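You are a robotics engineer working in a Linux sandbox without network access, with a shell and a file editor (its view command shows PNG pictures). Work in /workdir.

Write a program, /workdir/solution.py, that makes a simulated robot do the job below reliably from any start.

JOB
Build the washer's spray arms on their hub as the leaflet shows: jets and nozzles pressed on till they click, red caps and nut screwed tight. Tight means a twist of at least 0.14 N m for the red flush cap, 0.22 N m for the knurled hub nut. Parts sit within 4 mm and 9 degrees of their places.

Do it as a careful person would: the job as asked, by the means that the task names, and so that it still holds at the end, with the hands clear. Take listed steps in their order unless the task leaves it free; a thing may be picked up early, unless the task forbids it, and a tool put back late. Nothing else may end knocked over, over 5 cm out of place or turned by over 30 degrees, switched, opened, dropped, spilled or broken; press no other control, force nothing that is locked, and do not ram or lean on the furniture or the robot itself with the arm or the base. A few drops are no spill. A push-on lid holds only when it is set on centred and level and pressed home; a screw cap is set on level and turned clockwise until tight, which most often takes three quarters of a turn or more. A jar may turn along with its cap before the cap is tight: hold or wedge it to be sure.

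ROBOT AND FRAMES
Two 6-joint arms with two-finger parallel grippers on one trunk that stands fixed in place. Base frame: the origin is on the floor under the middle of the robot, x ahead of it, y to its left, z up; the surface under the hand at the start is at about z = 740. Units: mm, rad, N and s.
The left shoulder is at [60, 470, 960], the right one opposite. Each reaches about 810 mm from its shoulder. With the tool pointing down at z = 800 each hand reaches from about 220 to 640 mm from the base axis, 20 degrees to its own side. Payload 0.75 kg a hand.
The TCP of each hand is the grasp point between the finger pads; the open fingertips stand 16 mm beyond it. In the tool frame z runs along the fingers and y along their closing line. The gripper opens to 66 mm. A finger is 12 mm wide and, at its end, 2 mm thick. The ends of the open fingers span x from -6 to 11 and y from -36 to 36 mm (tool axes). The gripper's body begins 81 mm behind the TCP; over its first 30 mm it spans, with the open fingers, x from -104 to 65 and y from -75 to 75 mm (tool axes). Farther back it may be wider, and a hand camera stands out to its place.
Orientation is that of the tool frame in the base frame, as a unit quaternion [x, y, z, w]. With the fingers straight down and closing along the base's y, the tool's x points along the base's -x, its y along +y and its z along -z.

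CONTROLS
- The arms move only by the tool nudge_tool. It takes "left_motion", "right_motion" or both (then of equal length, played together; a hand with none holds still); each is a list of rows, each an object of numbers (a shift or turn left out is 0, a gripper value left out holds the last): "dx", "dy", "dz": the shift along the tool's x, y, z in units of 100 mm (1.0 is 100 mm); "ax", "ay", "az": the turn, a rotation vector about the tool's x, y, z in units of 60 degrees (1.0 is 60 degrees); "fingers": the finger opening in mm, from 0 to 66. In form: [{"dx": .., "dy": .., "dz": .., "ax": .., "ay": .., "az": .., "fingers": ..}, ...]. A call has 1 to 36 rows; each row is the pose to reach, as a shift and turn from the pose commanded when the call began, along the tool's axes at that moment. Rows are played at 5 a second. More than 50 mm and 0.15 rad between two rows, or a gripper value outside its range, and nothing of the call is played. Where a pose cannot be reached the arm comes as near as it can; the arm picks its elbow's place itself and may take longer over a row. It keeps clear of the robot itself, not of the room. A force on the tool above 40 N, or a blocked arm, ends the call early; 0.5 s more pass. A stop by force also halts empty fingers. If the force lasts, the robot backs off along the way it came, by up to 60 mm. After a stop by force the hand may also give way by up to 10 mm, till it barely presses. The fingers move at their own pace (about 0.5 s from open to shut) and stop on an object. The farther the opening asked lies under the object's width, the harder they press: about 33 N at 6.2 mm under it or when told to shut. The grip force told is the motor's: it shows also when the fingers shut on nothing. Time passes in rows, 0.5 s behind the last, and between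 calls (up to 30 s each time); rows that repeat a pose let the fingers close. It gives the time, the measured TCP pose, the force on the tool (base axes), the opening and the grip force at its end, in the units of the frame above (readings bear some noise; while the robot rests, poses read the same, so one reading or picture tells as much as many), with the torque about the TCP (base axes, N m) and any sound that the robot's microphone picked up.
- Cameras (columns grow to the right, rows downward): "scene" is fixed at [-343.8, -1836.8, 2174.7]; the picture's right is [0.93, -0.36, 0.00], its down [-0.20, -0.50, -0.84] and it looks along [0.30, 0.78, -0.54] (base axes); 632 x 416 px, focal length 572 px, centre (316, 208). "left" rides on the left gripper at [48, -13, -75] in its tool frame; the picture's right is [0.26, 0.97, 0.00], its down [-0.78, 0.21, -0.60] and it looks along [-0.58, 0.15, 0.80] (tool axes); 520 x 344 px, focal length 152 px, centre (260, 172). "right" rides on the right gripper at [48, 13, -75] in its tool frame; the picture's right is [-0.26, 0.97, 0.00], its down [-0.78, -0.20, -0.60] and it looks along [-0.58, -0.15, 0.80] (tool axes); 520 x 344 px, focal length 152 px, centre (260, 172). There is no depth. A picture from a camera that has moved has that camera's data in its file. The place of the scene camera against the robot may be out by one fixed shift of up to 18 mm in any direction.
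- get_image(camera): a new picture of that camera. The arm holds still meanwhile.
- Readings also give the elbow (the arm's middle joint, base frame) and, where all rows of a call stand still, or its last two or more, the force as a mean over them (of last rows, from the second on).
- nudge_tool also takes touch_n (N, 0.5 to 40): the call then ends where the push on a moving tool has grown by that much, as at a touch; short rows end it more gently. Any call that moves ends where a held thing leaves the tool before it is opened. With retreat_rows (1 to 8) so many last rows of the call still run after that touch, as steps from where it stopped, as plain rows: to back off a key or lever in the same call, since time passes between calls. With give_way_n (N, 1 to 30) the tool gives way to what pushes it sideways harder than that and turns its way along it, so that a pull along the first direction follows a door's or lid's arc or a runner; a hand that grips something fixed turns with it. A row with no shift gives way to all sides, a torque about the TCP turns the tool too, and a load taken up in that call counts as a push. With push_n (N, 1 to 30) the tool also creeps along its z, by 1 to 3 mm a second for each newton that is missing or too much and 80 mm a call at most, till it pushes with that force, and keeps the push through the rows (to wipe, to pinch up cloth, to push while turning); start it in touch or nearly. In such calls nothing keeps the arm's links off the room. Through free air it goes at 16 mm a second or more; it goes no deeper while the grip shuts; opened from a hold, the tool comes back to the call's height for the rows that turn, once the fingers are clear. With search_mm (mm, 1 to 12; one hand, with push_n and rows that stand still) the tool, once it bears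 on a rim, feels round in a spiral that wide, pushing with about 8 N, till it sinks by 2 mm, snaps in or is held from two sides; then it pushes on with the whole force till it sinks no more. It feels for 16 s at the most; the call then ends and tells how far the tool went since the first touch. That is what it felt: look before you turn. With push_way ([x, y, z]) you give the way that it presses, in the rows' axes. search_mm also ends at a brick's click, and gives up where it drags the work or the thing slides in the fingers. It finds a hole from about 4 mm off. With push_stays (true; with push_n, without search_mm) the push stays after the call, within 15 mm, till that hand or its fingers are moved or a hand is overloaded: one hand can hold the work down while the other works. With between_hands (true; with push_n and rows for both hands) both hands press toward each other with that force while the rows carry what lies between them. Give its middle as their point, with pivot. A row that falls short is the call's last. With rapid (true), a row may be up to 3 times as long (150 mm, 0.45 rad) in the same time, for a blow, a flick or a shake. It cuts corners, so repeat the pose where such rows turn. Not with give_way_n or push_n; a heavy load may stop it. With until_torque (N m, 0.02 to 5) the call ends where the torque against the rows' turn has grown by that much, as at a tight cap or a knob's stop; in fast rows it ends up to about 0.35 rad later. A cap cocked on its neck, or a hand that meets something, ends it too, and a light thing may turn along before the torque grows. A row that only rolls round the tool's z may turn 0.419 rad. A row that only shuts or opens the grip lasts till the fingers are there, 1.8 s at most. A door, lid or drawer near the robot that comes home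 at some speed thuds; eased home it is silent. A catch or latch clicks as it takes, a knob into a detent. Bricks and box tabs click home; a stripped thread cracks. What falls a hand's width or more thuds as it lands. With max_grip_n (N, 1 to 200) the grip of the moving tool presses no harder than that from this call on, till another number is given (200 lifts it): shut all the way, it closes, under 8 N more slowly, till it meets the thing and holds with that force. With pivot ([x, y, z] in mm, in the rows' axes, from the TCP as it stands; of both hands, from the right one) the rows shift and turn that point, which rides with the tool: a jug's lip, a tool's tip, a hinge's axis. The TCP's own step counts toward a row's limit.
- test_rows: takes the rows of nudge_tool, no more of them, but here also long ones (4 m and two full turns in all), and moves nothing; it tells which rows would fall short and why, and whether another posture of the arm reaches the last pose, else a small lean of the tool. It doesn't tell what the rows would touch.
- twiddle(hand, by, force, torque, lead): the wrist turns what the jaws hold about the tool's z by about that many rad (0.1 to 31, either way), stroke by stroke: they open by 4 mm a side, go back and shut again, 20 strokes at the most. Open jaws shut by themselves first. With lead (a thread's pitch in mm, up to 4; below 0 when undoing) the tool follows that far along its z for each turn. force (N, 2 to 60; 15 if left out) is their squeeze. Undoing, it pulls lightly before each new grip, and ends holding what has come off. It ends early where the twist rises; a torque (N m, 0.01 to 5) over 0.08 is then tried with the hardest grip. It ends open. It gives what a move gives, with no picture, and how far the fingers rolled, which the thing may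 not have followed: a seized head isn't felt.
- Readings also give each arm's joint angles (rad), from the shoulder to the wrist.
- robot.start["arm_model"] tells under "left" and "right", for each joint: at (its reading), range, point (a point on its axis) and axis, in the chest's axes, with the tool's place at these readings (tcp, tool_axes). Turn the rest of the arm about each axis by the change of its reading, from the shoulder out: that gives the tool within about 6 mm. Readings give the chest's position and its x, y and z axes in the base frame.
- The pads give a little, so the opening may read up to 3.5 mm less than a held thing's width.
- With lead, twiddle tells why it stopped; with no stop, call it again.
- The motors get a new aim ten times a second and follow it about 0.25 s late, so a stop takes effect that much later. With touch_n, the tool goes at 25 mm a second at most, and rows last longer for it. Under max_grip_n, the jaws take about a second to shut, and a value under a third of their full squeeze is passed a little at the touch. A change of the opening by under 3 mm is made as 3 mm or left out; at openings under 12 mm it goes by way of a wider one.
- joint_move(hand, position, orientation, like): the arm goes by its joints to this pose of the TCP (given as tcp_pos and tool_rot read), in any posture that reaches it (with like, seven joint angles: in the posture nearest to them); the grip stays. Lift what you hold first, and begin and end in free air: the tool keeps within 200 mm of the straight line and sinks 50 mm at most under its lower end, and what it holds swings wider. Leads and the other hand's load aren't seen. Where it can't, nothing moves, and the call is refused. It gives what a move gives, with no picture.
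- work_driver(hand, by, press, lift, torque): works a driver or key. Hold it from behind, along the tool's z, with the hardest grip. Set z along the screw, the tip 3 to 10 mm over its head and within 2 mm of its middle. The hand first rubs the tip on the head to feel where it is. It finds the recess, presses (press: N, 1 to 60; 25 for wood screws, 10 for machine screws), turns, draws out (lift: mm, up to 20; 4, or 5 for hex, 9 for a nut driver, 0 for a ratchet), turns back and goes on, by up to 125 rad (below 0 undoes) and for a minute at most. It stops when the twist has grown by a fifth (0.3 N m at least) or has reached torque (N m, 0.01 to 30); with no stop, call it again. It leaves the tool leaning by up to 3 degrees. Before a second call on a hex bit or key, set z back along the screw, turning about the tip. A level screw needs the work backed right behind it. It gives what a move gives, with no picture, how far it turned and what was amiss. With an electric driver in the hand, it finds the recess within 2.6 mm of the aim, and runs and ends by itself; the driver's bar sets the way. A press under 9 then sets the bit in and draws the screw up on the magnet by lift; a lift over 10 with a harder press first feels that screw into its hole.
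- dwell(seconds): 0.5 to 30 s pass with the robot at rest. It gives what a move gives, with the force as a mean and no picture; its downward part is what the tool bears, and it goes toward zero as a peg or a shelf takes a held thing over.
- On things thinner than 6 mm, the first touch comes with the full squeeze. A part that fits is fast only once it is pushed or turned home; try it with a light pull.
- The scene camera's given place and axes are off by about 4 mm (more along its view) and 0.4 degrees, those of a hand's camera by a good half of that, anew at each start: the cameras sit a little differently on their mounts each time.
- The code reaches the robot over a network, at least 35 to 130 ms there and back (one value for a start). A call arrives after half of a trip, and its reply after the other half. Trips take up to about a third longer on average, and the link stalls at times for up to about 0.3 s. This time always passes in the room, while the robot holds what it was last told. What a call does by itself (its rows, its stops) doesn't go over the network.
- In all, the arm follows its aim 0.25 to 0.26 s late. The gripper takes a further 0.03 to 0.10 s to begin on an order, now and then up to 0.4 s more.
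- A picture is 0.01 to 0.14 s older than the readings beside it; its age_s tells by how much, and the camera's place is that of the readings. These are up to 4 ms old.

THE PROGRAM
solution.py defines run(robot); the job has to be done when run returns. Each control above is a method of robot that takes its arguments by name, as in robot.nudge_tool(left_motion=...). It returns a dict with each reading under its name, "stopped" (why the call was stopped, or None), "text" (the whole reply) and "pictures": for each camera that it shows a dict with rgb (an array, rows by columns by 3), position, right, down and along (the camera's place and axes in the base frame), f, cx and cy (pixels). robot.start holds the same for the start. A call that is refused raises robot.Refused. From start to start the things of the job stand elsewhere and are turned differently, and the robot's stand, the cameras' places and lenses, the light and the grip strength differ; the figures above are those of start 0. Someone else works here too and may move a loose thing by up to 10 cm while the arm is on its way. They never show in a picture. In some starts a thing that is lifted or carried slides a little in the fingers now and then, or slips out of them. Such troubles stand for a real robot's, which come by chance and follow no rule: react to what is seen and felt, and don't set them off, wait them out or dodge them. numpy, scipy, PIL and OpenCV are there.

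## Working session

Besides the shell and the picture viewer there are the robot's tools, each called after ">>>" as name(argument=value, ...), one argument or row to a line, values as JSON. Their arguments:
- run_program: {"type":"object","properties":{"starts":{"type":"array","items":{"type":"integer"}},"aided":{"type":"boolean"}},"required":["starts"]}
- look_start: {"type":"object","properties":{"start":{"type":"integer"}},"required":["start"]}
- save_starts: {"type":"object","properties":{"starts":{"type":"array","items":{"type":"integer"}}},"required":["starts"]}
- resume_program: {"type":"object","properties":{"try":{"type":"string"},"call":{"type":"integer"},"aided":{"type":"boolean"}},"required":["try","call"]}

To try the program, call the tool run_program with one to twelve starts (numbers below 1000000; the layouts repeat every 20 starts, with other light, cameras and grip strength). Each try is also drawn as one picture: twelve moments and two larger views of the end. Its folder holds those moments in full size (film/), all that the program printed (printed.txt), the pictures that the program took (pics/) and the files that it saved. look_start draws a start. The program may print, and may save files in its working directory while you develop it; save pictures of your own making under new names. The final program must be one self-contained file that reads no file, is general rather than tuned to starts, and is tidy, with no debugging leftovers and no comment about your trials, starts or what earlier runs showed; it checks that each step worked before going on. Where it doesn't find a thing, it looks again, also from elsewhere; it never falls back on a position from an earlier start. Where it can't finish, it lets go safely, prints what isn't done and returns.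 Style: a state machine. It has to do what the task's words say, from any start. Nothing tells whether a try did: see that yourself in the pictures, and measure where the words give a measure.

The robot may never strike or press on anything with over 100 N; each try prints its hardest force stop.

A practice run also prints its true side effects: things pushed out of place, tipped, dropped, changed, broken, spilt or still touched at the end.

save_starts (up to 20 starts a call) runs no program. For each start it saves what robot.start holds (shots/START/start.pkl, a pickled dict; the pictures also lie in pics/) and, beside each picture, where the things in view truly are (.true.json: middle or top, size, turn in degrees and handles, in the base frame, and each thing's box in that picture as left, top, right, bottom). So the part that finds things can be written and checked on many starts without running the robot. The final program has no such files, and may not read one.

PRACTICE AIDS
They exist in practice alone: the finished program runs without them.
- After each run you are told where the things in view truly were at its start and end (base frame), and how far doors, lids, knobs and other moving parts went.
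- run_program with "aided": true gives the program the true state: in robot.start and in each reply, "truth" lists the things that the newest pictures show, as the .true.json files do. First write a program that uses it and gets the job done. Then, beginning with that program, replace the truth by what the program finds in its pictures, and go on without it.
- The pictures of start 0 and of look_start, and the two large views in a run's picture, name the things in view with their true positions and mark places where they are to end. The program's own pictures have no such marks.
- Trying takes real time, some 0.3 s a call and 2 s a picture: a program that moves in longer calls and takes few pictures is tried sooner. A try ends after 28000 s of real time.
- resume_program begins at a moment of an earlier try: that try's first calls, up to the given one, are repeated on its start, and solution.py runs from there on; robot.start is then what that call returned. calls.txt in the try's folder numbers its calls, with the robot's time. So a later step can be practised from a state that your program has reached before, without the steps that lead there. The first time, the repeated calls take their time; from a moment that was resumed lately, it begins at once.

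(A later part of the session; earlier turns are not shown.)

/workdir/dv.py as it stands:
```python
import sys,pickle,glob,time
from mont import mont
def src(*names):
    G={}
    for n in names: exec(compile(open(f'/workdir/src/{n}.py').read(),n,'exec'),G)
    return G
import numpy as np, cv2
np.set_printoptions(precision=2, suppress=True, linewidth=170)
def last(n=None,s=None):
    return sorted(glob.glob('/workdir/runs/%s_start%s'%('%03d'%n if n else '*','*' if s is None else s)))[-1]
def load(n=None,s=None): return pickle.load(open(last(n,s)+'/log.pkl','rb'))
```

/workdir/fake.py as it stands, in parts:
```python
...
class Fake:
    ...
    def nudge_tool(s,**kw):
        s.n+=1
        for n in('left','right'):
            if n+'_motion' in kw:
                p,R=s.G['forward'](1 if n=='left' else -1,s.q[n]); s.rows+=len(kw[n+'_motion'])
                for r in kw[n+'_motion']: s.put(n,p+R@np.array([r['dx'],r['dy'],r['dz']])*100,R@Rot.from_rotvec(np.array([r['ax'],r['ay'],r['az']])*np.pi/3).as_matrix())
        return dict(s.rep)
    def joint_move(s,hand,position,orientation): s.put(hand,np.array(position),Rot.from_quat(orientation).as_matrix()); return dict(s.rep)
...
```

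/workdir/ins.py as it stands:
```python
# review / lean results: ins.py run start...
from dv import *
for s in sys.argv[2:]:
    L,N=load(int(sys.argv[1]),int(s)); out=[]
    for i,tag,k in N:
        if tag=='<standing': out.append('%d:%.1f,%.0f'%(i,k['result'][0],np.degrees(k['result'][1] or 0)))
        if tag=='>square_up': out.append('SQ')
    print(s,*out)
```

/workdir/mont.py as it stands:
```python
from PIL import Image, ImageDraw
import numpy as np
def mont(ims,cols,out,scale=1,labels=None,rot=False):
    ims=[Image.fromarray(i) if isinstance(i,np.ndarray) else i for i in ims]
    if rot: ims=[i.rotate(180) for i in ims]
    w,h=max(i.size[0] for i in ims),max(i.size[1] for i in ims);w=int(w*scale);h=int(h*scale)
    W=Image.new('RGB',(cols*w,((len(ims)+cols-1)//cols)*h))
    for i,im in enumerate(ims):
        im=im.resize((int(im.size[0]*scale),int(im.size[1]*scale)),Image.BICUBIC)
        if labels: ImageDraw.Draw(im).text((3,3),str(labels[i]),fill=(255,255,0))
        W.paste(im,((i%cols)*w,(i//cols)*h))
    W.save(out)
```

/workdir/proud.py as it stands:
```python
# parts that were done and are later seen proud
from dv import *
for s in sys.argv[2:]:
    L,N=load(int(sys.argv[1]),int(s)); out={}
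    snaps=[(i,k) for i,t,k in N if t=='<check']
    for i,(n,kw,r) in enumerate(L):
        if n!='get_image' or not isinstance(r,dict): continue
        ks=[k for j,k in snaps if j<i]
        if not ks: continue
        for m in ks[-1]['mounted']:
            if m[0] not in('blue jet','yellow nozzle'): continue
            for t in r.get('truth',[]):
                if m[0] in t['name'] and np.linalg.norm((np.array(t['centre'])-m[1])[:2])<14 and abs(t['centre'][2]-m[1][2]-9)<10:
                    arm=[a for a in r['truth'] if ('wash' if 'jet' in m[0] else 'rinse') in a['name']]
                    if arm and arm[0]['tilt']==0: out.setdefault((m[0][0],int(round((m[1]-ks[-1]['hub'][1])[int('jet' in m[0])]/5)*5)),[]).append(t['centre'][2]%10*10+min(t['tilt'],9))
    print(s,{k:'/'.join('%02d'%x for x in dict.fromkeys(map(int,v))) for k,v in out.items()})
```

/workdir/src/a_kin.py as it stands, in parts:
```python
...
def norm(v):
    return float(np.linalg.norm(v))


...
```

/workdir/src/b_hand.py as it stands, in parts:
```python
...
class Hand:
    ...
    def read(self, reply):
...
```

```bash
cd /workdir && cat > short.py <<'EOF'
# calls that ended early without 'stopped'
from dv import *
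for run in sys.argv[1:]:
  for d in sorted(glob.glob('runs/%03d_start*'%int(run))):
    L,N=pickle.load(open(d+'/log.pkl','rb')); t=0; out=[]; sing=[]
    for i,(n,kw,r) in enumerate(L):
        if not isinstance(r,dict) or 'time_s' not in r: continue
        if n=='nudge_tool':
            h='left' if 'left_motion' in kw else 'right'
            rows=len(kw[h+'_motion']); dt=r['time_s']-t
            if dt<0.2*rows+0.3 and not r['stopped']: out.append((i,rows,round(dt,1)))
            q=r[h+'_joint angles']
            if abs(q[5])<0.1 or abs(q[4])>2.0: sing.append((i,round(q[4],1),round(q[5],2)))
        t=r['time_s']
    print(d[-11:],out,'| sing',sing[:8],len(sing))
EOF
python3 short.py 38 40
python3 - <<'EOF'
from dv import *
L,N=load(40,34)
rows=L[60][1]
open('/workdir/solution.py','w').write('''
def run(robot):
    rows=%r
    r=robot.test_rows(**rows); print(r["text"])
    r=robot.nudge_tool(**rows); print(r["text"]); print(list(r))
    r=robot.nudge_tool(left_motion=[{"dx":0}]*2); print(r["text"])
    r=robot.joint_move(hand="left",position=[373.24,-0.84,934.],orientation=r["left_tool_rot"],like=[0.8,0.5,0,1.3,0,0.9,0.5]); print(r["text"])
'''%rows)
EOF
```

```text
038_start20 [] | sing [(69, 0.5, 0.05)] 1
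038_start21 [] | sing [(69, -0.6, -0.04)] 1
038_start22 [] | sing [(58, 1.0, 0.02), (69, -0.4, -0.09)] 2
038_start23 [] | sing [(58, -0.6, -0.04), (69, -0.4, -0.06)] 2
038_start24 [] | sing [(58, -0.4, -0.07), (69, -0.5, -0.06)] 2
038_start25 [] | sing [(58, 1.3, 0.02)] 1
038_start26 [] | sing [(69, -0.4, -0.05)] 1
038_start27 [] | sing [(70, 0.4, 0.07)] 1
038_start28 [] | sing [(58, 0.8, 0.04), (69, -0.4, -0.09)] 2
038_start29 [] | sing [(58, -0.5, -0.04), (69, -0.4, -0.05)] 2
038_start30 [] | sing [] 0
038_start31 [] | sing [(58, -0.4, -0.07), (69, -0.7, -0.04)] 2
040_start32 [] | sing [(58, -0.6, -0.04), (69, -0.4, -0.08)] 2
040_start33 [] | sing [(58, 0.5, 0.07)] 1
040_start34 [(60, 18, 1.0)] | sing [(58, -0.6, -0.04), (60, -0.6, -0.01), (62, -3.0, -0.96), (63, -3.0, -0.96)] 4
040_start35 [] | sing [(58, 1.5, 0.03), (69, -0.6, -0.03)] 2
040_start36 [] | sing [(58, -0.5, -0.05), (69, -0.5, -0.07)] 2
040_start37 [] | sing [(58, -0.4, -0.1), (69, 1.2, 0.03)] 2
040_start38 [] | sing [(58, -0.4, -0.06), (69, 0.2, 0.09)] 2
040_start39 [] | sing [(69, -0.6, -0.06)] 1
040_start40 [] | sing [(69, 0.6, 0.05)] 1
040_start41 [] | sing [(69, -0.6, -0.04)] 1
040_start42 [] | sing [(58, 1.0, 0.03), (69, -0.4, -0.09)] 2
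040_start43 [] | sing [(58, -0.5, -0.04), (69, -0.5, -0.06)] 2
```

>>> resume_program(
  try="040_start34",
  call=59,
)

```text
start 34: the program ran to its end; ended at 131 s after 4 calls; force stops 0; side effects: none; picture: runs/041_start34/film.png
truly, at the start (base frame, mm): grey wash arm middle [485.0, 249.0, 756.0], turned -1.0 degrees; black rinse arm middle [487.0, -233.0, 752.0], turned 10.0 degrees; green spacer middle [575.0, -1.0, 753.0], turned 55.0 degrees; white thrust ring middle [418.0, 177.0, 744.0], turned 90.0 degrees; white thrust ring middle [601.0, -137.0, 744.0], turned 93.0 degrees; blue jet middle [581.0, 168.0, 749.0], turned 113.0 degrees; blue jet middle [381.0, 350.0, 749.0], turned -33.0 degrees; blue jet middle [537.0, 134.0, 749.0], turned -2.0 degrees; blue jet middle [570.0, 320.0, 749.0], turned -11.0 degrees; red flush cap middle [335.0, 47.0, 748.0], turned 176.0 degrees; red flush cap middle [621.0, 337.0, 748.0], turned 153.0 degrees; yellow nozzle middle [298.0, -323.0, 748.0], turned 66.0 degrees; yellow nozzle middle [489.0, -363.0, 748.0], turned -18.0 degrees; yellow nozzle middle [585.0, -336.0, 748.0], turned 56.0 degrees; knurled hub nut middle [371.0, -89.0, 748.0], turned 44.0 degrees
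truly, at the end (base frame, mm): grey wash arm middle [485.0, 249.0, 756.0], turned -1.0 degrees; black rinse arm middle [487.0, -233.0, 752.0], turned 10.0 degrees; green spacer middle [575.0, -1.0, 753.0], turned 55.0 degrees; white thrust ring middle [418.0, 177.0, 744.0], turned 90.0 degrees; white thrust ring middle [601.0, -137.0, 744.0], turned 93.0 degrees; blue jet middle [581.0, 168.0, 749.0], turned 113.0 degrees; blue jet middle [537.0, 134.0, 749.0], turned -2.0 degrees; red flush cap middle [335.0, 47.0, 748.0], turned 176.0 degrees; yellow nozzle middle [298.0, -323.0, 748.0], turned 66.0 degrees; yellow nozzle middle [489.0, -363.0, 748.0], turned -18.0 degrees; yellow nozzle middle [571.0, -50.0, 748.0], turned 95.0 degrees; yellow nozzle middle [629.0, -33.0, 748.0], turned -175.0 degrees; yellow nozzle middle [585.0, -336.0, 748.0], turned 56.0 degrees; knurled hub nut middle [371.0, -89.0, 748.0], turned 44.0 degrees; red clip middle [400.0, -615.0, 752.0], turned -90.0 degrees; blue stacking post middle [470.0, -620.0, 775.0], turned -90.0 degrees
nd 0.035 rad)
right_tcp_pos: [298.4, -519.3, 999.9]
right_tool_rot: [-0.002, 1.0, 0.0, -0.001]
right_force: [1.2, 0.0, -0.2]
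right_wrist_torque: [-0.03, 0.01, 0.02]
right_opening: 66.0
right_finger_force: 0.0
right_joint angles: [-0.202, -0.36, 0.0, 2.138, -0.002, 1.365, -0.208]
right_elbow: [11.1, -460.0, 1262.0]
left joints allow a turn about the tool's z of: [6.109, -6.109]
chest position: [-0.1, 0.0, 960.0]
chest axes: [[1.0, 0.0, 0.0], [0.0, 1.0, 0.0], [0.0, 0.0, 1.0]]
['stopped', 'text', 'time_s', 'left_tcp_pos', 'left_tool_rot', 'left_force', 'left_wrist_torque', 'left_opening', 'left_finger_force', 'left_joint angles', 'left_elbow', 'left hand out of reach, approached as far as the arm can', 'right_tcp_pos', 'right_tool_rot', 'right_force', 'right_wrist_torque', 'right_opening', 'right_finger_force', 'right_joint angles', 'right_elbow', "left joints allow a turn about the tool's z of", 'chest position', 'chest axes', 'pictures']
time_s: 129.7
left_tcp_pos: [395.9, 98.8, 916.9]
left_tool_rot: [0.36, 0.832, -0.176, 0.383]
left_force: [-2.1, 3.7, 1.2]
left_mean force: [-2.39, 4.2, 1.27]
left_wrist_torque: [-0.08, -0.03, -0.02]
left_opening: 66.0
left_finger_force: 0.0
left_joint angles: [0.834, 0.208, 0.0, 2.07, -0.67, -0.007, 0.688]
left_elbow: [140.9, 381.0, 1241.1]
right_tcp_pos: [298.4, -519.3, 999.9]
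right_tool_rot: [-0.002, 1.0, 0.0, -0.001]
right_force: [-0.2, -0.6, 1.2]
right_mean force: [0.61, -0.18, -0.27]
right_wrist_torque: [0.0, 0.0, 0.01]
right_opening: 66.0
right_finger_force: 0.1
right_joint angles: [-0.202, -0.36, 0.0, 2.138, -0.002, 1.365, -0.208]
right_elbow: [11.1, -460.0, 1262.0]
left joints allow a turn about the tool's z of: [6.109, -6.109]
chest position: [-0.1, 0.0, 960.0]
chest axes: [[1.0, 0.0, 0.0], [0.0, 1.0, 0.0], [0.0, 0.0, 1.0]]
time_s: 130.8
left_tcp_pos: [370.4, 4.3, 922.8]
left_tool_rot: [0.364, 0.836, -0.17, 0.374]
left_force: [-1.8, 5.5, 1.6]
left_wrist_torque: [-0.04, 0.0, -0.04]
left_opening: 66.0
left_finger_force: 0.0
left_joint angles: [1.035, 0.36, 0.0, 1.791, -0.773, 0.215, 0.908]
left_elbow: [142.0, 331.0, 1219.9]
right_tcp_pos: [298.4, -519.3, 999.9]
right_tool_rot: [-0.002, 1.0, 0.0, -0.001]
right_force: [0.4, 0.3, -0.3]
right_wrist_torque: [0.03, -0.01, 0.0]
right_opening: 66.0
right_finger_force: 0.0
right_joint angles: [-0.202, -0.36, 0.0, 2.138, -0.002, 1.365, -0.208]
right_elbow: [11.1, -460.0, 1262.0]
chest position: [-0.1, 0.0, 960.0]
chest axes: [[1.0, 0.0, 0.0], [0.0, 1.0, 0.0], [0.0, 0.0, 1.0]]
```

```bash
cd /workdir && grep -n -i -B1 -A1 "reach\|short" runs/041_start34/printed.txt | cut -c1-400 | head -40; python3 - <<'EOF'
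from dv import *
import collections
for run in (38,40):
  for d in sorted(glob.glob('runs/%03d_start*'%int(run))):
    L,N=pickle.load(open(d+'/log.pkl','rb')); out=[]
    for i,(n,kw,r) in enumerate(L):
        if isinstance(r,dict):
            for k in r:
                if not k.startswith(('left_','right_','chest')) and k not in('stopped','text','time_s','truth','pictures','heard','arm_model') and 'allow a turn' not in k: out.append((i,k,r[k]))
    print(d[-11:],out[:6],len(out))
EOF
```

```text
1:every row is in reach
2-time_s: 128.6
--
10-left_elbow: [140.9, 381.0, 1241.1]
11:left hand out of reach, approached as far as the arm can: row 1 (row 1: the arm can't take that pose from this posture; short by 5.0 mm and 0.035 rad)
12-right_tcp_pos: [298.4, -519.3, 999.9]
--
22-chest axes: [[1.0, 0.0, 0.0], [0.0, 1.0, 0.0], [0.0, 0.0, 1.0]]
23:['stopped', 'text', 'time_s', 'left_tcp_pos', 'left_tool_rot', 'left_force', 'left_wrist_torque', 'left_opening', 'left_finger_force', 'left_joint angles', 'left_elbow', 'left hand out of reach, approached as far as the arm can', 'right_tcp_pos', 'right_tool_rot', 'right_force', 'right_wrist_torque', 'right_opening', 'right_finger_force', 'right_joint angles', 'right_elbow', "left joints allow 
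24-time_s: 129.7
038_start20 [(6, 'taken', ''), (8, 'taken', ''), (10, 'taken', ''), (12, 'taken', ''), (14, 'taken', ''), (16, 'taken', '')] 532
038_start21 [(6, 'taken', ''), (8, 'taken', ''), (10, 'taken', ''), (12, 'taken', ''), (14, 'taken', ''), (16, 'taken', '')] 184
038_start22 [(6, 'taken', ''), (8, 'taken', ''), (10, 'taken', ''), (12, 'taken', ''), (14, 'taken', ''), (16, 'taken', '')] 198
038_start23 [(6, 'taken', ''), (8, 'taken', ''), (10, 'taken', ''), (12, 'taken', ''), (14, 'taken', ''), (16, 'taken', '')] 186
038_start24 [(6, 'taken', ''), (8, 'taken', ''), (10, 'taken', ''), (12, 'taken', ''), (14, 'taken', ''), (16, 'taken', '')] 191
038_start25 [(6, 'taken', ''), (8, 'taken', ''), (10, 'taken', ''), (12, 'taken', ''), (14, 'taken', ''), (16, 'taken', '')] 191
038_start26 [(6, 'taken', ''), (8, 'taken', ''), (10, 'taken', ''), (12, 'taken', ''), (14, 'taken', ''), (16, 'taken', '')] 213
038_start27 [(6, 'taken', ''), (8, 'taken', ''), (10, 'taken', ''), (12, 'taken', ''), (14, 'taken', ''), (16, 'taken', '')] 199
038_start28 [(6, 'taken', ''), (8, 'taken', ''), (10, 'taken', ''), (12, 'taken', ''), (14, 'taken', ''), (16, 'taken', '')] 214
038_start29 [(6, 'taken', ''), (8, 'taken', ''), (10, 'taken', ''), (12, 'taken', ''), (14, 'taken', ''), (16, 'taken', '')] 204
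038_start30 [(6, 'taken', ''), (8, 'taken', ''), (10, 'taken', ''), (12, 'taken', ''), (14, 'taken', ''), (16, 'taken', '')] 197
038_start31 [(6, 'taken', ''), (8, 'taken', ''), (10, 'taken', ''), (12, 'taken', ''), (14, 'taken', ''), (16, 'taken', '')] 201
040_start32 [(6, 'taken', ''), (8, 'taken', ''), (10, 'taken', ''), (12, 'taken', ''), (14, 'taken', ''), (16, 'taken', '')] 227
040_start33 [(6, 'taken', ''), (8, 'taken', ''), (10, 'taken', ''), (12, 'taken', ''), (14, 'taken', ''), (16, 'taken', '')] 219
040_start34 [(6, 'taken', ''), (8, 'taken', ''), (10, 'taken', ''), (12, 'taken', ''), (14, 'taken', ''), (16, 'taken', '')] 30
040_start35 [(6, 'taken', ''), (8, 'taken', ''), (10, 'taken', ''), (12, 'taken', ''), (14, 'taken', ''), (16, 'taken', '')] 219
040_start36 [(6, 'taken', ''), (8, 'taken', ''), (10, 'taken', ''), (12, 'taken', ''), (14, 'taken', ''), (16, 'taken', '')] 199
040_start37 [(6, 'taken', ''), (8, 'taken', ''), (10, 'taken', ''), (12, 'taken', ''), (14, 'taken', ''), (16, 'taken', '')] 200
040_start38 [(6, 'taken', ''), (8, 'taken', ''), (10, 'taken', ''), (12, 'taken', ''), (14, 'taken', ''), (16, 'taken', '')] 201
040_start39 [(6, 'taken', ''), (8, 'taken', ''), (10, 'taken', ''), (12, 'taken', ''), (14, 'taken', ''), (16, 'taken', '')] 251
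040_start40 [(6, 'taken', ''), (8, 'taken', ''), (10, 'taken', ''), (12, 'taken', ''), (14, 'taken', ''), (16, 'taken', '')] 191
040_start41 [(6, 'taken', ''), (8, 'taken', ''), (10, 'taken', ''), (12, 'taken', ''), (14, 'taken', ''), (16, 'taken', '')] 203
040_start42 [(6, 'taken', ''), (8, 'taken', ''), (10, 'taken', ''), (12, 'taken', ''), (14, 'taken', ''), (16, 'taken', '')] 207
040_start43 [(6, 'taken', ''), (8, 'taken', ''), (10, 'taken', ''), (12, 'taken', ''), (14, 'taken', ''), (16, 'taken', '')] 209
```

```bash
cd /workdir && python3 - <<'EOF'
from dv import *
for run in (36,38,40):
  for d in sorted(glob.glob('runs/%03d_start*'%int(run))):
    L,N=pickle.load(open(d+'/log.pkl','rb')); out=[]
    for i,(n,kw,r) in enumerate(L):
        if isinstance(r,dict):
            for k in r:
                if not k.startswith(('left_','right_','chest')) and k not in('stopped','text','time_s','truth','pictures','heard','arm_model','taken') and 'allow a turn' not in k: out.append((i,k[:40],str(r[k])[:110]))
        else: out.append((i,r))
    if out: print(d[-11:],out[:3],len(out))
EOF
```

```text
038_start26 [(497, 'stopped in row 1 (left hand)', 'the held thing left the tool; the commanded pose is now the measured one')] 1
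038_start27 [(417, 'stopped in row 3 (left hand)', 'the held thing left the tool; the commanded pose is now the measured one'), (695, 'stopped in row 4 (left hand)', 'the held thing left the tool; the commanded pose is now the measured one')] 2
038_start29 [(652, 'stopped in row 1 (right hand)', 'the held thing left the tool; the commanded pose is now the measured one')] 1
038_start30 [(152, 'stopped in row 5 (right hand)', 'the held thing left the tool; the commanded pose is now the measured one')] 1
040_start34 [(60, 'left hand out of reach, approached as fa', "row 1 (row 1: the arm can't take that pose from this posture; short by 5.0 mm and 0.035 rad)"), (65, 'row 1 steps farther than a row can; nothing moved'), (66, 'row 1 steps farther than a row can; nothing moved')] 22
040_start37 [(672, 'stopped in row 4 (right hand)', 'the held thing left the tool; the commanded pose is now the measured one')] 1
040_start39 [(654, 'stopped in row 16 (right hand)', 'the held thing left the tool; the commanded pose is now the measured one')] 1
```

```bash
cd /workdir && cat > slips.py <<'EOF'
from dv import *
for d in sorted(glob.glob('runs/0[2-9]*_start*')):
    try: L,N=pickle.load(open(d+'/log.pkl','rb'))
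    except Exception: continue
    ng=0; tg=0
    for j,(i,t,k) in enumerate(N):
        if t=='<fetch': ng+=1; ig=i
        if t[0]=='!' and ('left the' in k['error']) and t[1:] in('put_down','line_up','slide_on','fetch','set_on','press','tighten','set_aside'):
            h=k['hand']; r=L[i][2]; p,R=k['pose']
            if not k['hold']: continue
            at=p+R@k['hold'][0]; nm=k['part'][0].split()[-1]
            after=None
            for n,kw,rr in L[i:i+30]:
                if n=='get_image':
                    c=[x for x in rr.get('truth',[]) if nm in x['name'] and (nm!='arm' or k['part'][0] in x['name']) and x['centre'][2]<790]
                    c.sort(key=lambda x:np.linalg.norm(np.array(x['centre'][:2])-at[:2]))
                    if c and np.linalg.norm(np.array(c[0]['centre'][:2])-at[:2])<150: after=(c[0]['centre'],c[0]['tilt']); break
            print(d[-11:],i,'grip#',ng,k['part'][0],t,k['error'][43:62],'dt %.1f'%(r['time_s']-L[ig][2]['time_s']),'from',k['part'][1].round(),'at',at.round(),'tilt %.0f'%np.degrees(k['hold'][2]),'->',after)
EOF
python3 slips.py; ls runs | wc -l; for r in runs/0[3-4]*; do grep -l "left the" $r/printed.txt; done 2>/dev/null | wc -l
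```

```text
107
8Traceback (most recent call last):
  File "/workdir/slips.py", line 6, in <module>
    for j,(i,t,k) in enumerate(N):
          ^^^^^^^
ValueError: not enough values to unpack (expected 3, got 2)
```

```bash
cd /workdir && sed -i "s/0\[2-9\]\*_start/0[3-9]*_start/; s/    ng=0; tg=0/    ng=0; tg=0\n    if not N or len(N[0])!=3: continue/" slips.py && python3 slips.py; grep -h "left the\|not where\|not found" runs/0[2-4]*/printed.txt | cut -c1-60 | sort | uniq -c | sort -rn | head -40; ls runs | cut -c1-3 | uniq -c | tail -22
```

```text
038_start27 417 grip# 9 red cap !tighten  in row 3 (left han dt 218.5 from [468. 255. 803.] at [465. 272. 801.] tilt 0 -> None
038_start27 695 grip# 14 rinse arm !line_up  in row 4 (left han dt 1.9 from [351. 102. 739.] at [368. 103. 833.] tilt 0 -> ([338.0, 108.0, 752.0], 0)
038_start30 152 grip# 4 wash arm !line_up d in row 5 (right h dt 2.0 from [285.  45. 740.] at [283.  41. 843.] tilt 0 -> ([294.0, 41.0, 756.0], 0)
040_start37 672 grip# 13 rinse arm !put_down d in row 4 (right h dt 1.8 from [ 429. -176.  740.] at [ 430. -175.  817.] tilt 24 -> ([430.0, -178.0, 752.0], 0)
040_start39 654 grip# 11 hub nut !put_down d in row 16 (right  dt 4.3 from [313.  39. 739.] at [ 262. -104.  849.] tilt 12 -> ([347.0, -125.0, 748.0], 180)
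     14 green spacer: it was not found again
      6 blue jet: the blue jet is not where it was
      5 yellow nozzle: the yellow nozzle is not where it was
      3 red cap: the red cap is not where it was
      2 red cap: the left hand was stopped: stopped in row 7 (left h
      2 red cap: the left hand was stopped: stopped in row 3 (left h
      1 wash arm: the yellow nozzle is not where it was
      1 wash arm: the right hand was stopped: stopped in row 5 (righ
      1 wash arm: the red cap is not where it was
      1 wash arm: the blue jet is not where it was
      1 rinse arm: the right hand was stopped: stopped in row 4 (rig
      1 rinse arm: the right hand was stopped: stopped in row 16 (ri
      1 rinse arm: the left hand was stopped: stopped in row 4 (left
      1 red cap: the right hand was stopped: stopped in row 8 (right
      1 red cap: the right hand was stopped: stopped in row 1 (right
      1 red cap: the left hand was stopped: stopped in row 6 (left h
      1 red cap: the left hand was stopped: stopped in row 1 (left h
      1 hub nut: the right hand was stopped: stopped in row 1 (right
      1 hub nut: the left hand was stopped: stopped in row 5 (left h
      1 hub nut: the hub nut is not where it was
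      1 blue jet: it was not found again
      1 020
     10 021
      4 022
      1 023
      1 024
      1 025
      1 026
      4 027
      4 028
      8 029
      1 030
      8 031
      1 032
     12 033
      1 034
      1 035
      1 036
      1 037
     12 038
      1 039
     12 040
      1 041
```

```bash
cd /workdir && python3 - <<'EOF'
from dv import *
for d in sorted(glob.glob('runs/0[2-4]*_start*')):
    try: txt=open(d+'/printed.txt').read()
    except Exception: continue
    if 'was stopped' not in txt: continue
    try: L,N=pickle.load(open(d+'/log.pkl','rb'))
    except Exception: print(d,'nolog'); continue
    for i,(n,kw,r) in enumerate(L):
        if isinstance(r,dict) and r.get('stopped'):
            tags=[x[1] for x in N if len(x)==3 and x[0]==i and x[1][0]=='!']
            part=[x[2]['part'][0] for x in N if len(x)==3 and x[0]==i and x[1][0]=='!' and x[2].get('part')][:1]
            h='left' if 'left_motion' in kw else 'right'
            print(d[-11:],i,part,tags,r['stopped'][:70],r[h+'_tcp_pos'],r[h+'_opening'],r.get('heard'))
EOF
```

```text
/027_start0 345 ['red cap'] ['!bear_down', '!tighten'] stopped in row 7 (left hand): the held thing left the tool; the comman [469.5, 270.0, 814.6] 0.0 None
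/027_start1 362 ['red cap'] ['!bear_down', '!tighten'] stopped in row 6 (left hand): the held thing left the tool; the comman [414.3, 213.6, 817.0] 0.0 None
/027_start3 363 ['red cap'] ['!bear_down', '!tighten'] stopped in row 7 (left hand): the held thing left the tool; the comman [466.6, 161.2, 815.9] 0.0 None
/029_start0 426 ['red cap'] ['!line_up'] stopped in row 3 (left hand): the force on the tool passed its limit a [457.3, -46.7, 835.1] 26.5 None
/029_start0 436 ['red cap'] ['!put_down'] stopped in row 3 (left hand): the force on the tool passed its limit a [459.4, -39.2, 842.5] 0.0 None
/029_start0 455 ['red cap'] ['!line_up'] stopped in row 8 (right hand): the held thing left the tool; the comma [465.7, -58.4, 858.7] 0.0 None
/029_start1 500 ['red cap'] ['!line_up'] stopped in row 4 (left hand): the force on the tool passed its limit a [412.7, -96.8, 836.7] 26.6 None
/029_start1 502 ['red cap'] ['!back_off', '!recover'] stopped in row 3 (left hand): the held thing left the tool; the comman [414.7, -96.4, 859.1] 0.0 None
/029_start9 178 ['wash arm'] ['!put_down'] stopped in row 5 (left hand): the force on the tool passed its limit a [320.5, 395.0, 801.2] 51.6 None
/029_start9 207 ['wash arm'] ['!put_down'] stopped in row 2 (left hand): the force on the tool passed its limit a [323.1, 393.0, 797.6] 51.6 None
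/033_start8 978 ['hub nut'] ['!recover'] stopped in row 1 (right hand): the held thing left the tool; the comma [469.9, -50.5, 906.1] 0.0 None
/034_start4 82 ['hub nut'] ['!comes_off'] stopped in row 5 (left hand): the held thing left the tool; the comman [472.1, 7.4, 924.1] 0.0 None
038_start26 497 ['red cap'] ['!tighten'] stopped in row 1 (left hand): the held thing left the tool; the comman [519.3, 120.3, 818.0] 0.0 None
038_start27 417 ['red cap'] ['!stroke', '!tighten'] stopped in row 3 (left hand): the held thing left the tool; the comman [471.1, 264.6, 825.2] 0.0 None
038_start27 695 ['rinse arm'] ['!line_up'] stopped in row 4 (left hand): the held thing left the tool; the comman [369.1, 96.2, 852.6] 0.0 None
038_start29 652 ['red cap'] ['!tighten'] stopped in row 1 (right hand): the held thing left the tool; the comma [477.1, -139.5, 829.9] 0.0 None
038_start30 152 ['wash arm'] ['!line_up'] stopped in row 5 (right hand): the held thing left the tool; the comma [286.1, 43.2, 861.5] 0.0 None
040_start37 672 ['rinse arm'] ['!put_down'] stopped in row 4 (right hand): the held thing left the tool; the comma [427.6, -177.3, 838.2] 0.0 None
040_start39 654 ['hub nut'] ['!put_down'] stopped in row 16 (right hand): the held thing left the tool; the comm [263.2, -107.8, 870.3] 0.0 None
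```

```bash
cd /workdir && python3 ins.py 40 32 33 35 36 37 38 39 40 41 42 43; python3 proud.py 40 32 33 35 36 37 38 39 40 41 42 43; python3 tr.py 40 39 92 100 -d -a; python3 tr.py 40 33 | grep -B3 -A3 '!'| head -70
```

```text
32 941:inf,0 941:inf,0 941:inf,0 947:0.0,2 947:-0.0,0 947:-0.3,2 953:2.4,1 959:0.0,2 965:0.5,1 1352:-0.4,0
33 974:-0.5,1 1004:0.0,2 1004:-0.4,3 1004:-1.4,2 1010:-0.8,2 1010:-0.3,2 1010:-1.6,2 1340:-1.7,0
35 896:0.5,7 896:-0.2,1 896:0.3,2 902:0.7,7 902:0.1,2 902:0.1,2 908:0.5,5 SQ 924:0.6,4 930:0.7,6 SQ 944:0.6,4 1339:-0.2,0
36 851:0.6,3 851:0.2,3 851:-0.1,0 857:0.4,3 857:0.2,3 857:-0.2,1 1213:-0.5,0
37 890:-0.4,1 890:-0.7,2 890:-0.7,0 896:-0.6,1 896:-0.7,2 896:-0.4,5 1214:-1.7,0
38 199:0.2,0 851:-0.4,1 851:-0.6,1 851:-0.3,4 857:-0.7,2 857:-0.6,3 857:-0.1,3 1270:-1.5,0
39 902:-0.4,1 902:-0.3,3 902:-1.0,1 908:-1.1,2 908:-1.3,1 908:-1.4,1 1000:-1.4,0 1015:-0.2,0 1029:-0.7,0 1043:-0.8,0 1057:-0.3,0 1071:-0.5,0 1086:-1.4,0 1115:-0.1,0 1129:-0.7,0 1143:-0.8,0 1159:-0.3,0 1173:-0.5,0 1218:-0.7,0 1259:inf,0
40 801:-0.4,4 809:-0.3,1 809:-0.1,2 809:-0.1,1 815:0.2,8 815:-0.1,4 815:-0.4,5 821:0.5,6 SQ 835:0.3,5 841:-0.3,5
41 878:-1.0,1 878:-0.6,4 878:-0.7,2 884:-1.3,2 884:-1.0,1 884:-0.8,2 1211:-2.0,0
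42 911:0.5,3 911:0.1,1 911:-0.1,1 917:0.0,2 917:0.1,4 917:-0.6,2 1315:-0.4,0
43 922:1.1,4 922:-0.0,1 922:-0.1,1 928:0.5,1 928:0.4,1 928:-0.0,0 1323:-0.8,0
32 {('b', 50): '20', ('b', -50): '20', ('b', 95): '20', ('b', -95): '20', ('y', 130): '31/30/40', ('y', 90): '31/30', ('y', 50): '31/30', ('y', -50): '31/41', ('y', -90): '31', ('y', -130): '31'}
33 {('b', 50): '20', ('b', -50): '20', ('b', 95): '20', ('b', -95): '20', ('y', 130): '46/45/44/43/42', ('y', 90): '48/46/44', ('y', 50): '42/41', ('y', -50): '31/41', ('y', -90): '41', ('y', -130): '42/32/31'}
35 {('b', 50): '20', ('b', -50): '20', ('b', 95): '20', ('b', -95): '20', ('y', 130): '31/40/41', ('y', 90): '31/30/40', ('y', 50): '44/43/42', ('y', -50): '48/47/46/43', ('y', -90): '42/41/31', ('y', -130): '31'}
36 {('b', 50): '20', ('b', -50): '20', ('b', 95): '20', ('b', -95): '20', ('y', 130): '43/42/41/31', ('y', 90): '43/42', ('y', 50): '41/31', ('y', -50): '43', ('y', -90): '43', ('y', -130): '31'}
37 {('b', 50): '20', ('b', -50): '20', ('b', 95): '20', ('b', -95): '20', ('y', 130): '30/40', ('y', 90): '42/41/40', ('y', 50): '31/40/30', ('y', -50): '31/40/30', ('y', -90): '31', ('y', -130): '44/43'}
38 {('b', 50): '20', ('b', -50): '20', ('b', 95): '20', ('b', -95): '20', ('y', 130): '31/41', ('y', 90): '32/41', ('y', 50): '44/43/42', ('y', -50): '31/40', ('y', -90): '42', ('y', -130): '43/42'}
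39 {('b', -50): '20', ('b', 50): '20', ('b', 95): '20', ('b', -95): '20', ('y', 130): '41', ('y', 90): '46/45/44/43', ('y', 50): '42/41', ('y', -50): '30/40', ('y', -90): '41', ('y', -130): '30'}
40 {('b', 50): '20', ('b', 95): '20', ('b', -50): '20', ('b', -95): '20', ('y', 130): '31/40', ('y', 90): '42/41/31', ('y', 50): '30/40', ('y', -50): '48/47/46/43', ('y', -90): '44/43'}
41 {('b', 50): '20', ('b', -50): '20', ('b', 95): '20', ('b', -95): '20', ('y', 130): '31/30/40', ('y', 90): '46/45/44/43', ('y', 50): '43/42', ('y', -50): '41/40', ('y', -90): '42/41', ('y', -130): '42/32/31'}
42 {('b', 50): '20', ('b', -50): '20', ('b', 95): '20', ('b', -95): '20', ('y', 130): '32/41/40', ('y', 90): '42/41', ('y', 50): '31/41', ('y', -50): '31/30/40', ('y', -90): '45/44', ('y', -130): '41/31'}
43 {('b', 50): '20', ('b', -50): '20', ('b', 95): '20', ('b', -95): '20', ('y', 130): '42/41', ('y', 90): '31/40/30', ('y', 50): '42/41', ('y', -50): '31/40/30', ('y', -90): '31/40/30', ('y', -130): '30'}
   92 drive l at [421.6 54.7 858.0] miss [0.6 1.7 -1.3] [0.4 0.2 0.1] F [-1 1 1] T [0.08 0.08 0.01] op 38.6  
   93 drive l at [419.7 52.7 860.5] miss [-1.3 -0.2 1.2] [0.1 -0.1 -0.1] F [0 0 1] T [0.00 -0.06 0.06] op 38.6  
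93 213s >slide_on  l seat 0
   94 drive l at [423.9 51.0 848.8] miss [2.7 -1.6 4.4] [-0.7 -0.6 0.2] F [-1 -1 5] T [0.05 0.12 -0.03] op 38.6  
   95 drive l at [424.3 49.3 841.4] miss [0.4 -1.6 6.6] [-0.3 -0.2 0.1] F [-9 7 8] T [0.05 0.05 0.02] op 38.0  
   96 drive l at [424.9 48.9 840.5] miss [0.8 -1.8 13.0] [-0.7 -0.7 0.1] F [-7 6 18] T [0.37 0.35 0.04] op 38.0  
96 218s !slide_on Setback('it jams on the shaft')
96 218s >recover  l seat 0
   97 drive l at [424.6 48.9 841.0] miss [-0.4 0.0 0.5] [0.1 -0.1 -0.1] F [0 -1 2] T [-0.01 0.06 -0.03] op 37.7  
   98 drive l at [421.9 51.1 890.5] miss [-2.5 2.1 -0.8] [0.2 0.3 -0.1] F [-1 1 -4] T [-0.06 -0.05 0.10] op 37.7  
98 221s >set_aside  l seat 0
98 221s >put_down  l seat 0
   99 drive l at [511.1 414.9 763.3] miss [-2.5 2.5 -1.7] [0.0 0.5 0.3] F [1 -0 2] T [-0.02 0.09 0.00] op 37.7  
   100 adj white ring [511.6 417.6 761.3] moved [0.4 1.3 -1.2] [9.3 7.7 0.0] m 0.40
   100 adj white ring [510.1 417.7 756.4] moved [-1.1 1.4 -2.2] [4.8 3.9 -0.0] m 0.37
   100 adj white ring [510.2 417.3 764.6] moved [-1.0 1.1 -1.9] [0.5 0.4 0.0] m 0.07
   100 adj white ring [511.3 416.1 754.5] moved [0.1 -0.1 -0.1] [4.3 3.5 -0.1] m 0.31
   100 adj white ring [510.9 414.4 771.5] moved [-0.3 -1.9 1.0] [3.9 2.7 -0.0] m 0.38
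   100 adj white ring [512.9 414.7 752.6] moved [1.7 -1.6 2.1] [3.9 3.1 -0.1] m 0.37
   100 adj white ring [514.5 415.0 749.6] moved [3.3 -1.3 3.1] [-1.9 -1.4 0.0] m 0.24
   100 hold [6.7 0.2 18.4] [0.0 -156.4 0.0]
74 159s >fetch  r seat 0 white ring [277.7 55.0 740.0] cost 7.2 right tilt 24 pick 97 place [463.7 -104.5 770.0] 42
83 184s >line_up  r seat 0
90 194s >slide_on  r seat 0
93 198s !slide_on Setback('it jams on the shaft')
93 198s >recover  r seat 0
95 201s >set_aside  r seat 0
95 201s >put_down  r seat 0
--
178 336s >put_down  l seat 1
185 351s >fetch  l seat 1 wash arm [349.7 15.8 740.0] cost 1.0 right tilt 0 pick 60 place [463.7 -104.5 779.0] 90
198 380s >line_up  r seat 1
203 388s !line_up Setback('it meets something above its seat')
203 388s >recover  r seat 1
205 390s >line_up  r seat 1
210 397s !line_up Setback('it meets something above its seat')
210 397s >recover  r seat 1
212 399s >line_up  r seat 1
217 406s >slide_on  r seat 1
--
363 638s >fetch  r seat 6 red cap [548.9 351.3 740.0] cost 0.3 left tilt 12 pick -14 place [466.7 47.5 803.0] -46
373 658s >line_up  l seat 6
380 669s >set_on  l seat 6
385 676s !set_on Setback('it stood on the rim')
385 676s >recover  l seat 6
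387 679s >line_up  l seat 6
392 683s >set_on  l seat 6
--
840 1346s >line_up  r seat 11
848 1358s >set_on  r seat 11
851 1362s >press  r seat 11
854 1366s !press Setback('it did not click')
854 1366s >recover  r seat 11
856 1368s >set_aside  r seat 11
856 1368s >put_down  r seat 11
--
953 1508s >line_up  r seat 14
959 1519s >set_on  r seat 14
962 1523s >press  r seat 14
965 1527s !press Setback('it did not click')
965 1527s >recover  r seat 14
968 1530s >search  r seat 14
974 1542s >take_up [-0.5] r seat 14
```

```bash
cd /workdir && python3 tr.py 40 32 930 954 -a -d | cut -c1-150 | head -70; cat rv.py
```

```text
   930 drive l at [337.2 -54.6 845.5] miss [-0.4 -0.4 0.2] [0.0 0.0 0.1] F [-4 6 1] T [0.09 0.02 0.11] op 14.8  
   931 drive l at [337.0 -54.5 846.1] miss [-0.1 0.1 0.6] [0.0 0.1 0.1] F [-0 1 -0] T [0.11 -0.01 0.02] op 14.8  
   933 drive l at [337.7 -53.9 873.7] miss [0.6 0.7 -0.7] [0.1 -0.1 -0.0] F [0 -1 -4] T [-0.07 -0.07 0.09] op 31.9  
933 1573s >check  l seat 15
   934 adj yellow nozzle [336.9 -55.4 845.9] moved [-0.5 0.7 0.9] [0.0 0.0 0.0] m 1.00
   935 drive l at [300.5 519.9 1001.9] miss [0.5 -0.1 1.9] [-0.1 -0.3 -0.1] F [5 0 1] T [0.03 -0.06 0.07] op 31.9  
   936 drive r at [549.9 -79.6 926.9] miss [-2.1 -1.0 -4.2] [-0.3 0.4 0.2] F [-8 -6 -1] T [-0.08 0.04 0.03] op 65.8  
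   938 drive r at [570.2 -79.7 930.3] miss [1.8 -2.7 -0.8] [-0.1 -0.2 0.4] F [-11 -6 -1] T [-0.02 -0.10 0.01] op 65.8  
   940 drive r at [537.3 -67.1 927.7] miss [-0.1 -1.0 -3.4] [-0.3 0.3 -0.2] F [10 10 0] T [-0.01 0.03 0.04] op 65.8  
   941 adj rinse arm [467.8 -56.7 830.6] moved [0.7 -0.8 1.6] [0.2 -0.0 0.5] m 0.88
   941 adj yellow nozzle [598.1 -56.3 846.9] moved [0.3 -0.1 0.3] [-0.0 -0.0 -0.0] m 0.97
   941 adj yellow nozzle [597.7 -56.4 847.3] moved [3.5 1.9 -3.3] [-0.0 -0.0 0.0] m 0.97
   941 adj yellow nozzle [597.5 -56.4 847.6] moved [4.8 3.3 -7.0] [-0.0 -0.0 0.0] m 0.95
   941 adj yellow nozzle [598.3 -57.1 853.2] moved [5.5 4.0 -5.4] [0.0 0.0 -0.0] m 0.57
   941 adj yellow nozzle [598.7 -56.5 845.7] moved [0.6 -0.3 -1.2] [2.3 -1.8 -0.0] m 0.69
   941 adj rinse arm [467.8 -56.5 830.3] moved [-0.3 0.4 1.3] [0.3 -0.2 -0.4] m 0.66
   941 adj yellow nozzle [557.9 -56.5 846.8] moved [0.2 -0.1 0.2] [-0.0 0.0 0.0] m 0.97
   941 adj yellow nozzle [557.9 -56.7 847.4] moved [2.3 1.9 -3.2] [-0.0 0.0 -0.0] m 0.99
   941 adj yellow nozzle [556.3 -56.9 848.4] moved [2.9 4.6 -6.2] [0.0 0.0 0.0] m 0.70
   941 adj yellow nozzle [552.9 -60.6 854.3] moved [0.2 0.9 -4.3] [-0.0 -0.0 -0.0] m 0.43
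   941 adj yellow nozzle [557.4 -56.7 846.8] moved [-0.6 -0.0 -0.6] [1.3 -0.2 -0.0] m 0.68
   941 adj rinse arm [467.7 -56.5 830.6] moved [-0.4 -0.7 1.6] [0.1 -0.3 0.1] m 0.72
   941 adj yellow nozzle [517.7 -56.5 846.7] moved [0.1 -0.1 -0.2] [-0.0 -0.0 0.0] m 0.98
   941 adj yellow nozzle [517.6 -56.5 846.9] moved [1.4 2.1 -3.9] [-0.0 -0.0 0.0] m 0.98
   941 adj yellow nozzle [516.1 -59.0 851.6] moved [0.6 2.4 -3.2] [-0.0 -0.0 0.0] m 0.41
   941 adj yellow nozzle [511.8 -63.9 859.7] moved [-0.8 -2.5 0.9] [0.0 0.0 -0.0] m 0.23
   941 adj yellow nozzle [517.7 -56.6 846.4] moved [0.1 -0.2 -0.5] [0.1 -0.9 0.0] m 0.75
   942 drive r at [378.7 -77.3 931.4] miss [1.7 0.4 0.3] [-0.1 -0.1 -0.5] F [5 6 -0] T [-0.08 0.06 0.00] op 65.8  
   944 drive r at [395.0 -69.5 931.3] miss [0.2 1.0 0.2] [0.3 -0.0 -0.0] F [-6 -4 -0] T [0.01 -0.02 -0.11] op 65.8  
   946 drive r at [360.2 -70.2 930.7] miss [0.1 -1.4 -0.4] [-0.2 0.3 -0.0] F [4 6 -1] T [0.05 0.01 0.04] op 65.8  
   947 adj rinse arm [467.4 -56.4 829.4] moved [-0.7 -0.5 0.4] [-0.2 -0.0 -0.2] m 0.78
   947 adj yellow nozzle [417.5 -56.5 845.6] moved [0.1 -0.3 0.2] [-0.0 0.0 -0.0] m 1.00
   947 adj yellow nozzle [417.3 -56.6 845.9] moved [2.8 1.9 -3.5] [-0.0 0.0 0.0] m 1.00
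   947 adj yellow nozzle [417.0 -56.7 846.2] moved [4.7 3.9 -7.2] [-0.0 -0.0 0.0] m 1.00
   947 adj yellow nozzle [416.7 -57.3 847.4] moved [4.3 4.0 -10.0] [-0.0 -0.0 -0.0] m 0.88
   947 adj yellow nozzle [417.5 -56.7 845.4] moved [-0.0 -0.1 -0.1] [-1.4 0.6 -0.0] m 1.00
   947 adj rinse arm [467.4 -56.4 829.4] moved [-0.7 -0.5 0.4] [-0.2 -0.0 -0.2] m 0.77
   947 adj yellow nozzle [377.6 -56.2 845.3] moved [0.2 -0.0 -0.1] [-0.0 0.0 0.0] m 0.92
   947 adj yellow nozzle [377.4 -56.3 845.5] moved [1.5 2.1 -3.8] [-0.0 0.0 0.0] m 0.94
   947 adj yellow nozzle [377.3 -57.0 846.8] moved [3.5 4.2 -6.6] [-0.0 0.0 0.0] m 0.88
   947 adj yellow nozzle [376.9 -57.7 848.2] moved [3.9 3.5 -9.2] [-0.0 -0.0 -0.0] m 0.57
   947 adj yellow nozzle [377.6 -56.2 845.4] moved [0.2 0.0 -0.2] [-0.1 -0.4 -0.0] m 0.95
   947 adj rinse arm [467.4 -56.4 829.4] moved [-0.7 -0.5 0.4] [-0.2 -0.0 -0.2] m 0.78
   947 adj yellow nozzle [337.4 -56.1 845.1] moved [0.0 0.1 -0.2] [-0.0 -0.0 0.0] m 0.94
   947 adj yellow nozzle [337.3 -56.4 845.7] moved [0.7 2.6 -3.7] [-0.0 -0.0 -0.0] m 0.84
   947 adj yellow nozzle [337.7 -57.7 847.6] moved [1.0 3.4 -5.8] [-0.0 -0.0 -0.0] m 0.79
   947 adj yellow nozzle [337.9 -57.9 848.2] moved [-0.2 3.2 -9.2] [-0.0 0.0 0.0] m 0.77
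   947 adj yellow nozzle [337.5 -56.2 845.0] moved [0.1 -0.1 -0.1] [-1.6 -0.7 0.0] m 0.92
947 1610s >search  r seat 10
   948 drive r at [592.7 -81.3 933.4] miss [1.6 -2.5 2.3] [0.2 -0.0 -0.4] F [-9 -6 -1] T [-0.03 0.10 -0.05] op 65.8  
   950 drive r at [579.5 -90.9 927.2] miss [-1.6 1.1 -3.9] [0.0 -0.0 0.4] F [-5 -3 -1] T [-0.04 -0.08 -0.05] op 65.8  
   952 drive r at [569.1 -72.7 936.2] miss [0.4 1.6 5.1] [0.7 -0.7 -0.0] F [5 5 0] T [-0.10 0.10 0.00] op 65.8  
   953 adj rinse arm [468.4 -56.1 829.5] moved [-0.7 0.8 0.5] [-0.0 0.1 0.4] m 0.67
   953 adj yellow nozzle [599.6 -55.4 847.5] moved [1.2 -0.6 2.2] [0.0 0.0 0.0] m 0.99
   953 adj yellow nozzle [599.5 -55.4 847.8] moved [1.8 1.5 -1.6] [0.0 0.0 0.0] m 1.00
   953 adj yellow nozzle [599.2 -55.5 848.1] moved [3.7 2.9 -5.3] [0.0 0.0 0.0] m 1.00
   953 adj yellow nozzle [596.6 -58.9 851.4] moved [3.2 0.9 -6.0] [0.0 0.0 0.0] m 0.70
   953 adj yellow nozzle [599.6 -55.2 847.7] moved [0.1 0.2 -0.1] [1.0 0.5 -0.0] m 0.99
953 1622s >take_up [2.4] r seat 10
953 1622s >search  r seat 11
   954 drive r at [551.3 -78.6 930.8] miss [-0.7 0.0 -0.3] [0.1 -0.0 -0.4] F [9 8 -1] T [-0.02 0.04 -0.03] op 65.8  
# rebuild views from a log
from dv import *
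G=src('a_kin','b_hand','c_parts','d_view','e_survey','f_plan'); globals().update({k:v for k,v in G.items() if not k.startswith('__')})
class Rob:
    def __init__(s,L): s.start=L[0][2]
def rebuild(L,N,i):
    while L[i][0]!='get_image': i-=1
    name=L[i][1]['camera']; k=[k for j,t,k in N if j<=i and 'cal' in k][-1]
    h=Hand(Rob(L),name); c=Camera(h); h.errors,c.mount_error,c.white=[x.copy() for x in k['cal'][name][:3]]
    j=i-1
    while not(isinstance(L[j][2],dict) and name+'_tcp_pos' in L[j][2]): j-=1
    h.read(L[j][2]); p=dict(L[i][2]['pictures'][name]); p['rgb']=cv2.imdecode(p['rgb'],1)
    v=View(c,p); v.raw=p['rgb']; v.index=i; v.state=k; return v
def thing(t,kind=None):
    K={k.name:k for k in G.values() if isinstance(k,Kind)}; x=Thing(kind or K[t[0]],t[1]); x.R=t[2].copy(); return x
def draw(v,things,at,half=45,z=4):
    c=v.project(np.array(at,float))[0]; M=np.array([[z,0,half*z-c[0]*z+(z-1)/2],[0,z,half*z-c[1]*z+(z-1)/2]],'f4')
    im=cv2.warpAffine(np.ascontiguousarray(v.raw[:,:,::-1]),M,(2*half*z,)*2,flags=cv2.INTER_CUBIC)
    for t,col in zip(things,[(0,0,255),(0,255,0),(255,128,0)]*9):
        for pts,n,_ in v.edges(t):
            for q in (v.project(pts)[0]-c+half)*z: cv2.circle(im,(int(q[0]),int(q[1])),1,col,-1)
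    cv2.putText(im,str(v.index),(3,14),0,.5,(0,255,255),1); return im
def sheet(ims,n,name='v/pv.png'):
    ims=ims+[ims[0]*0]*(-len(ims)%n); cv2.imwrite(name,np.vstack([np.hstack(ims[i:i+n]) for i in range(0,len(ims),n)]))
```

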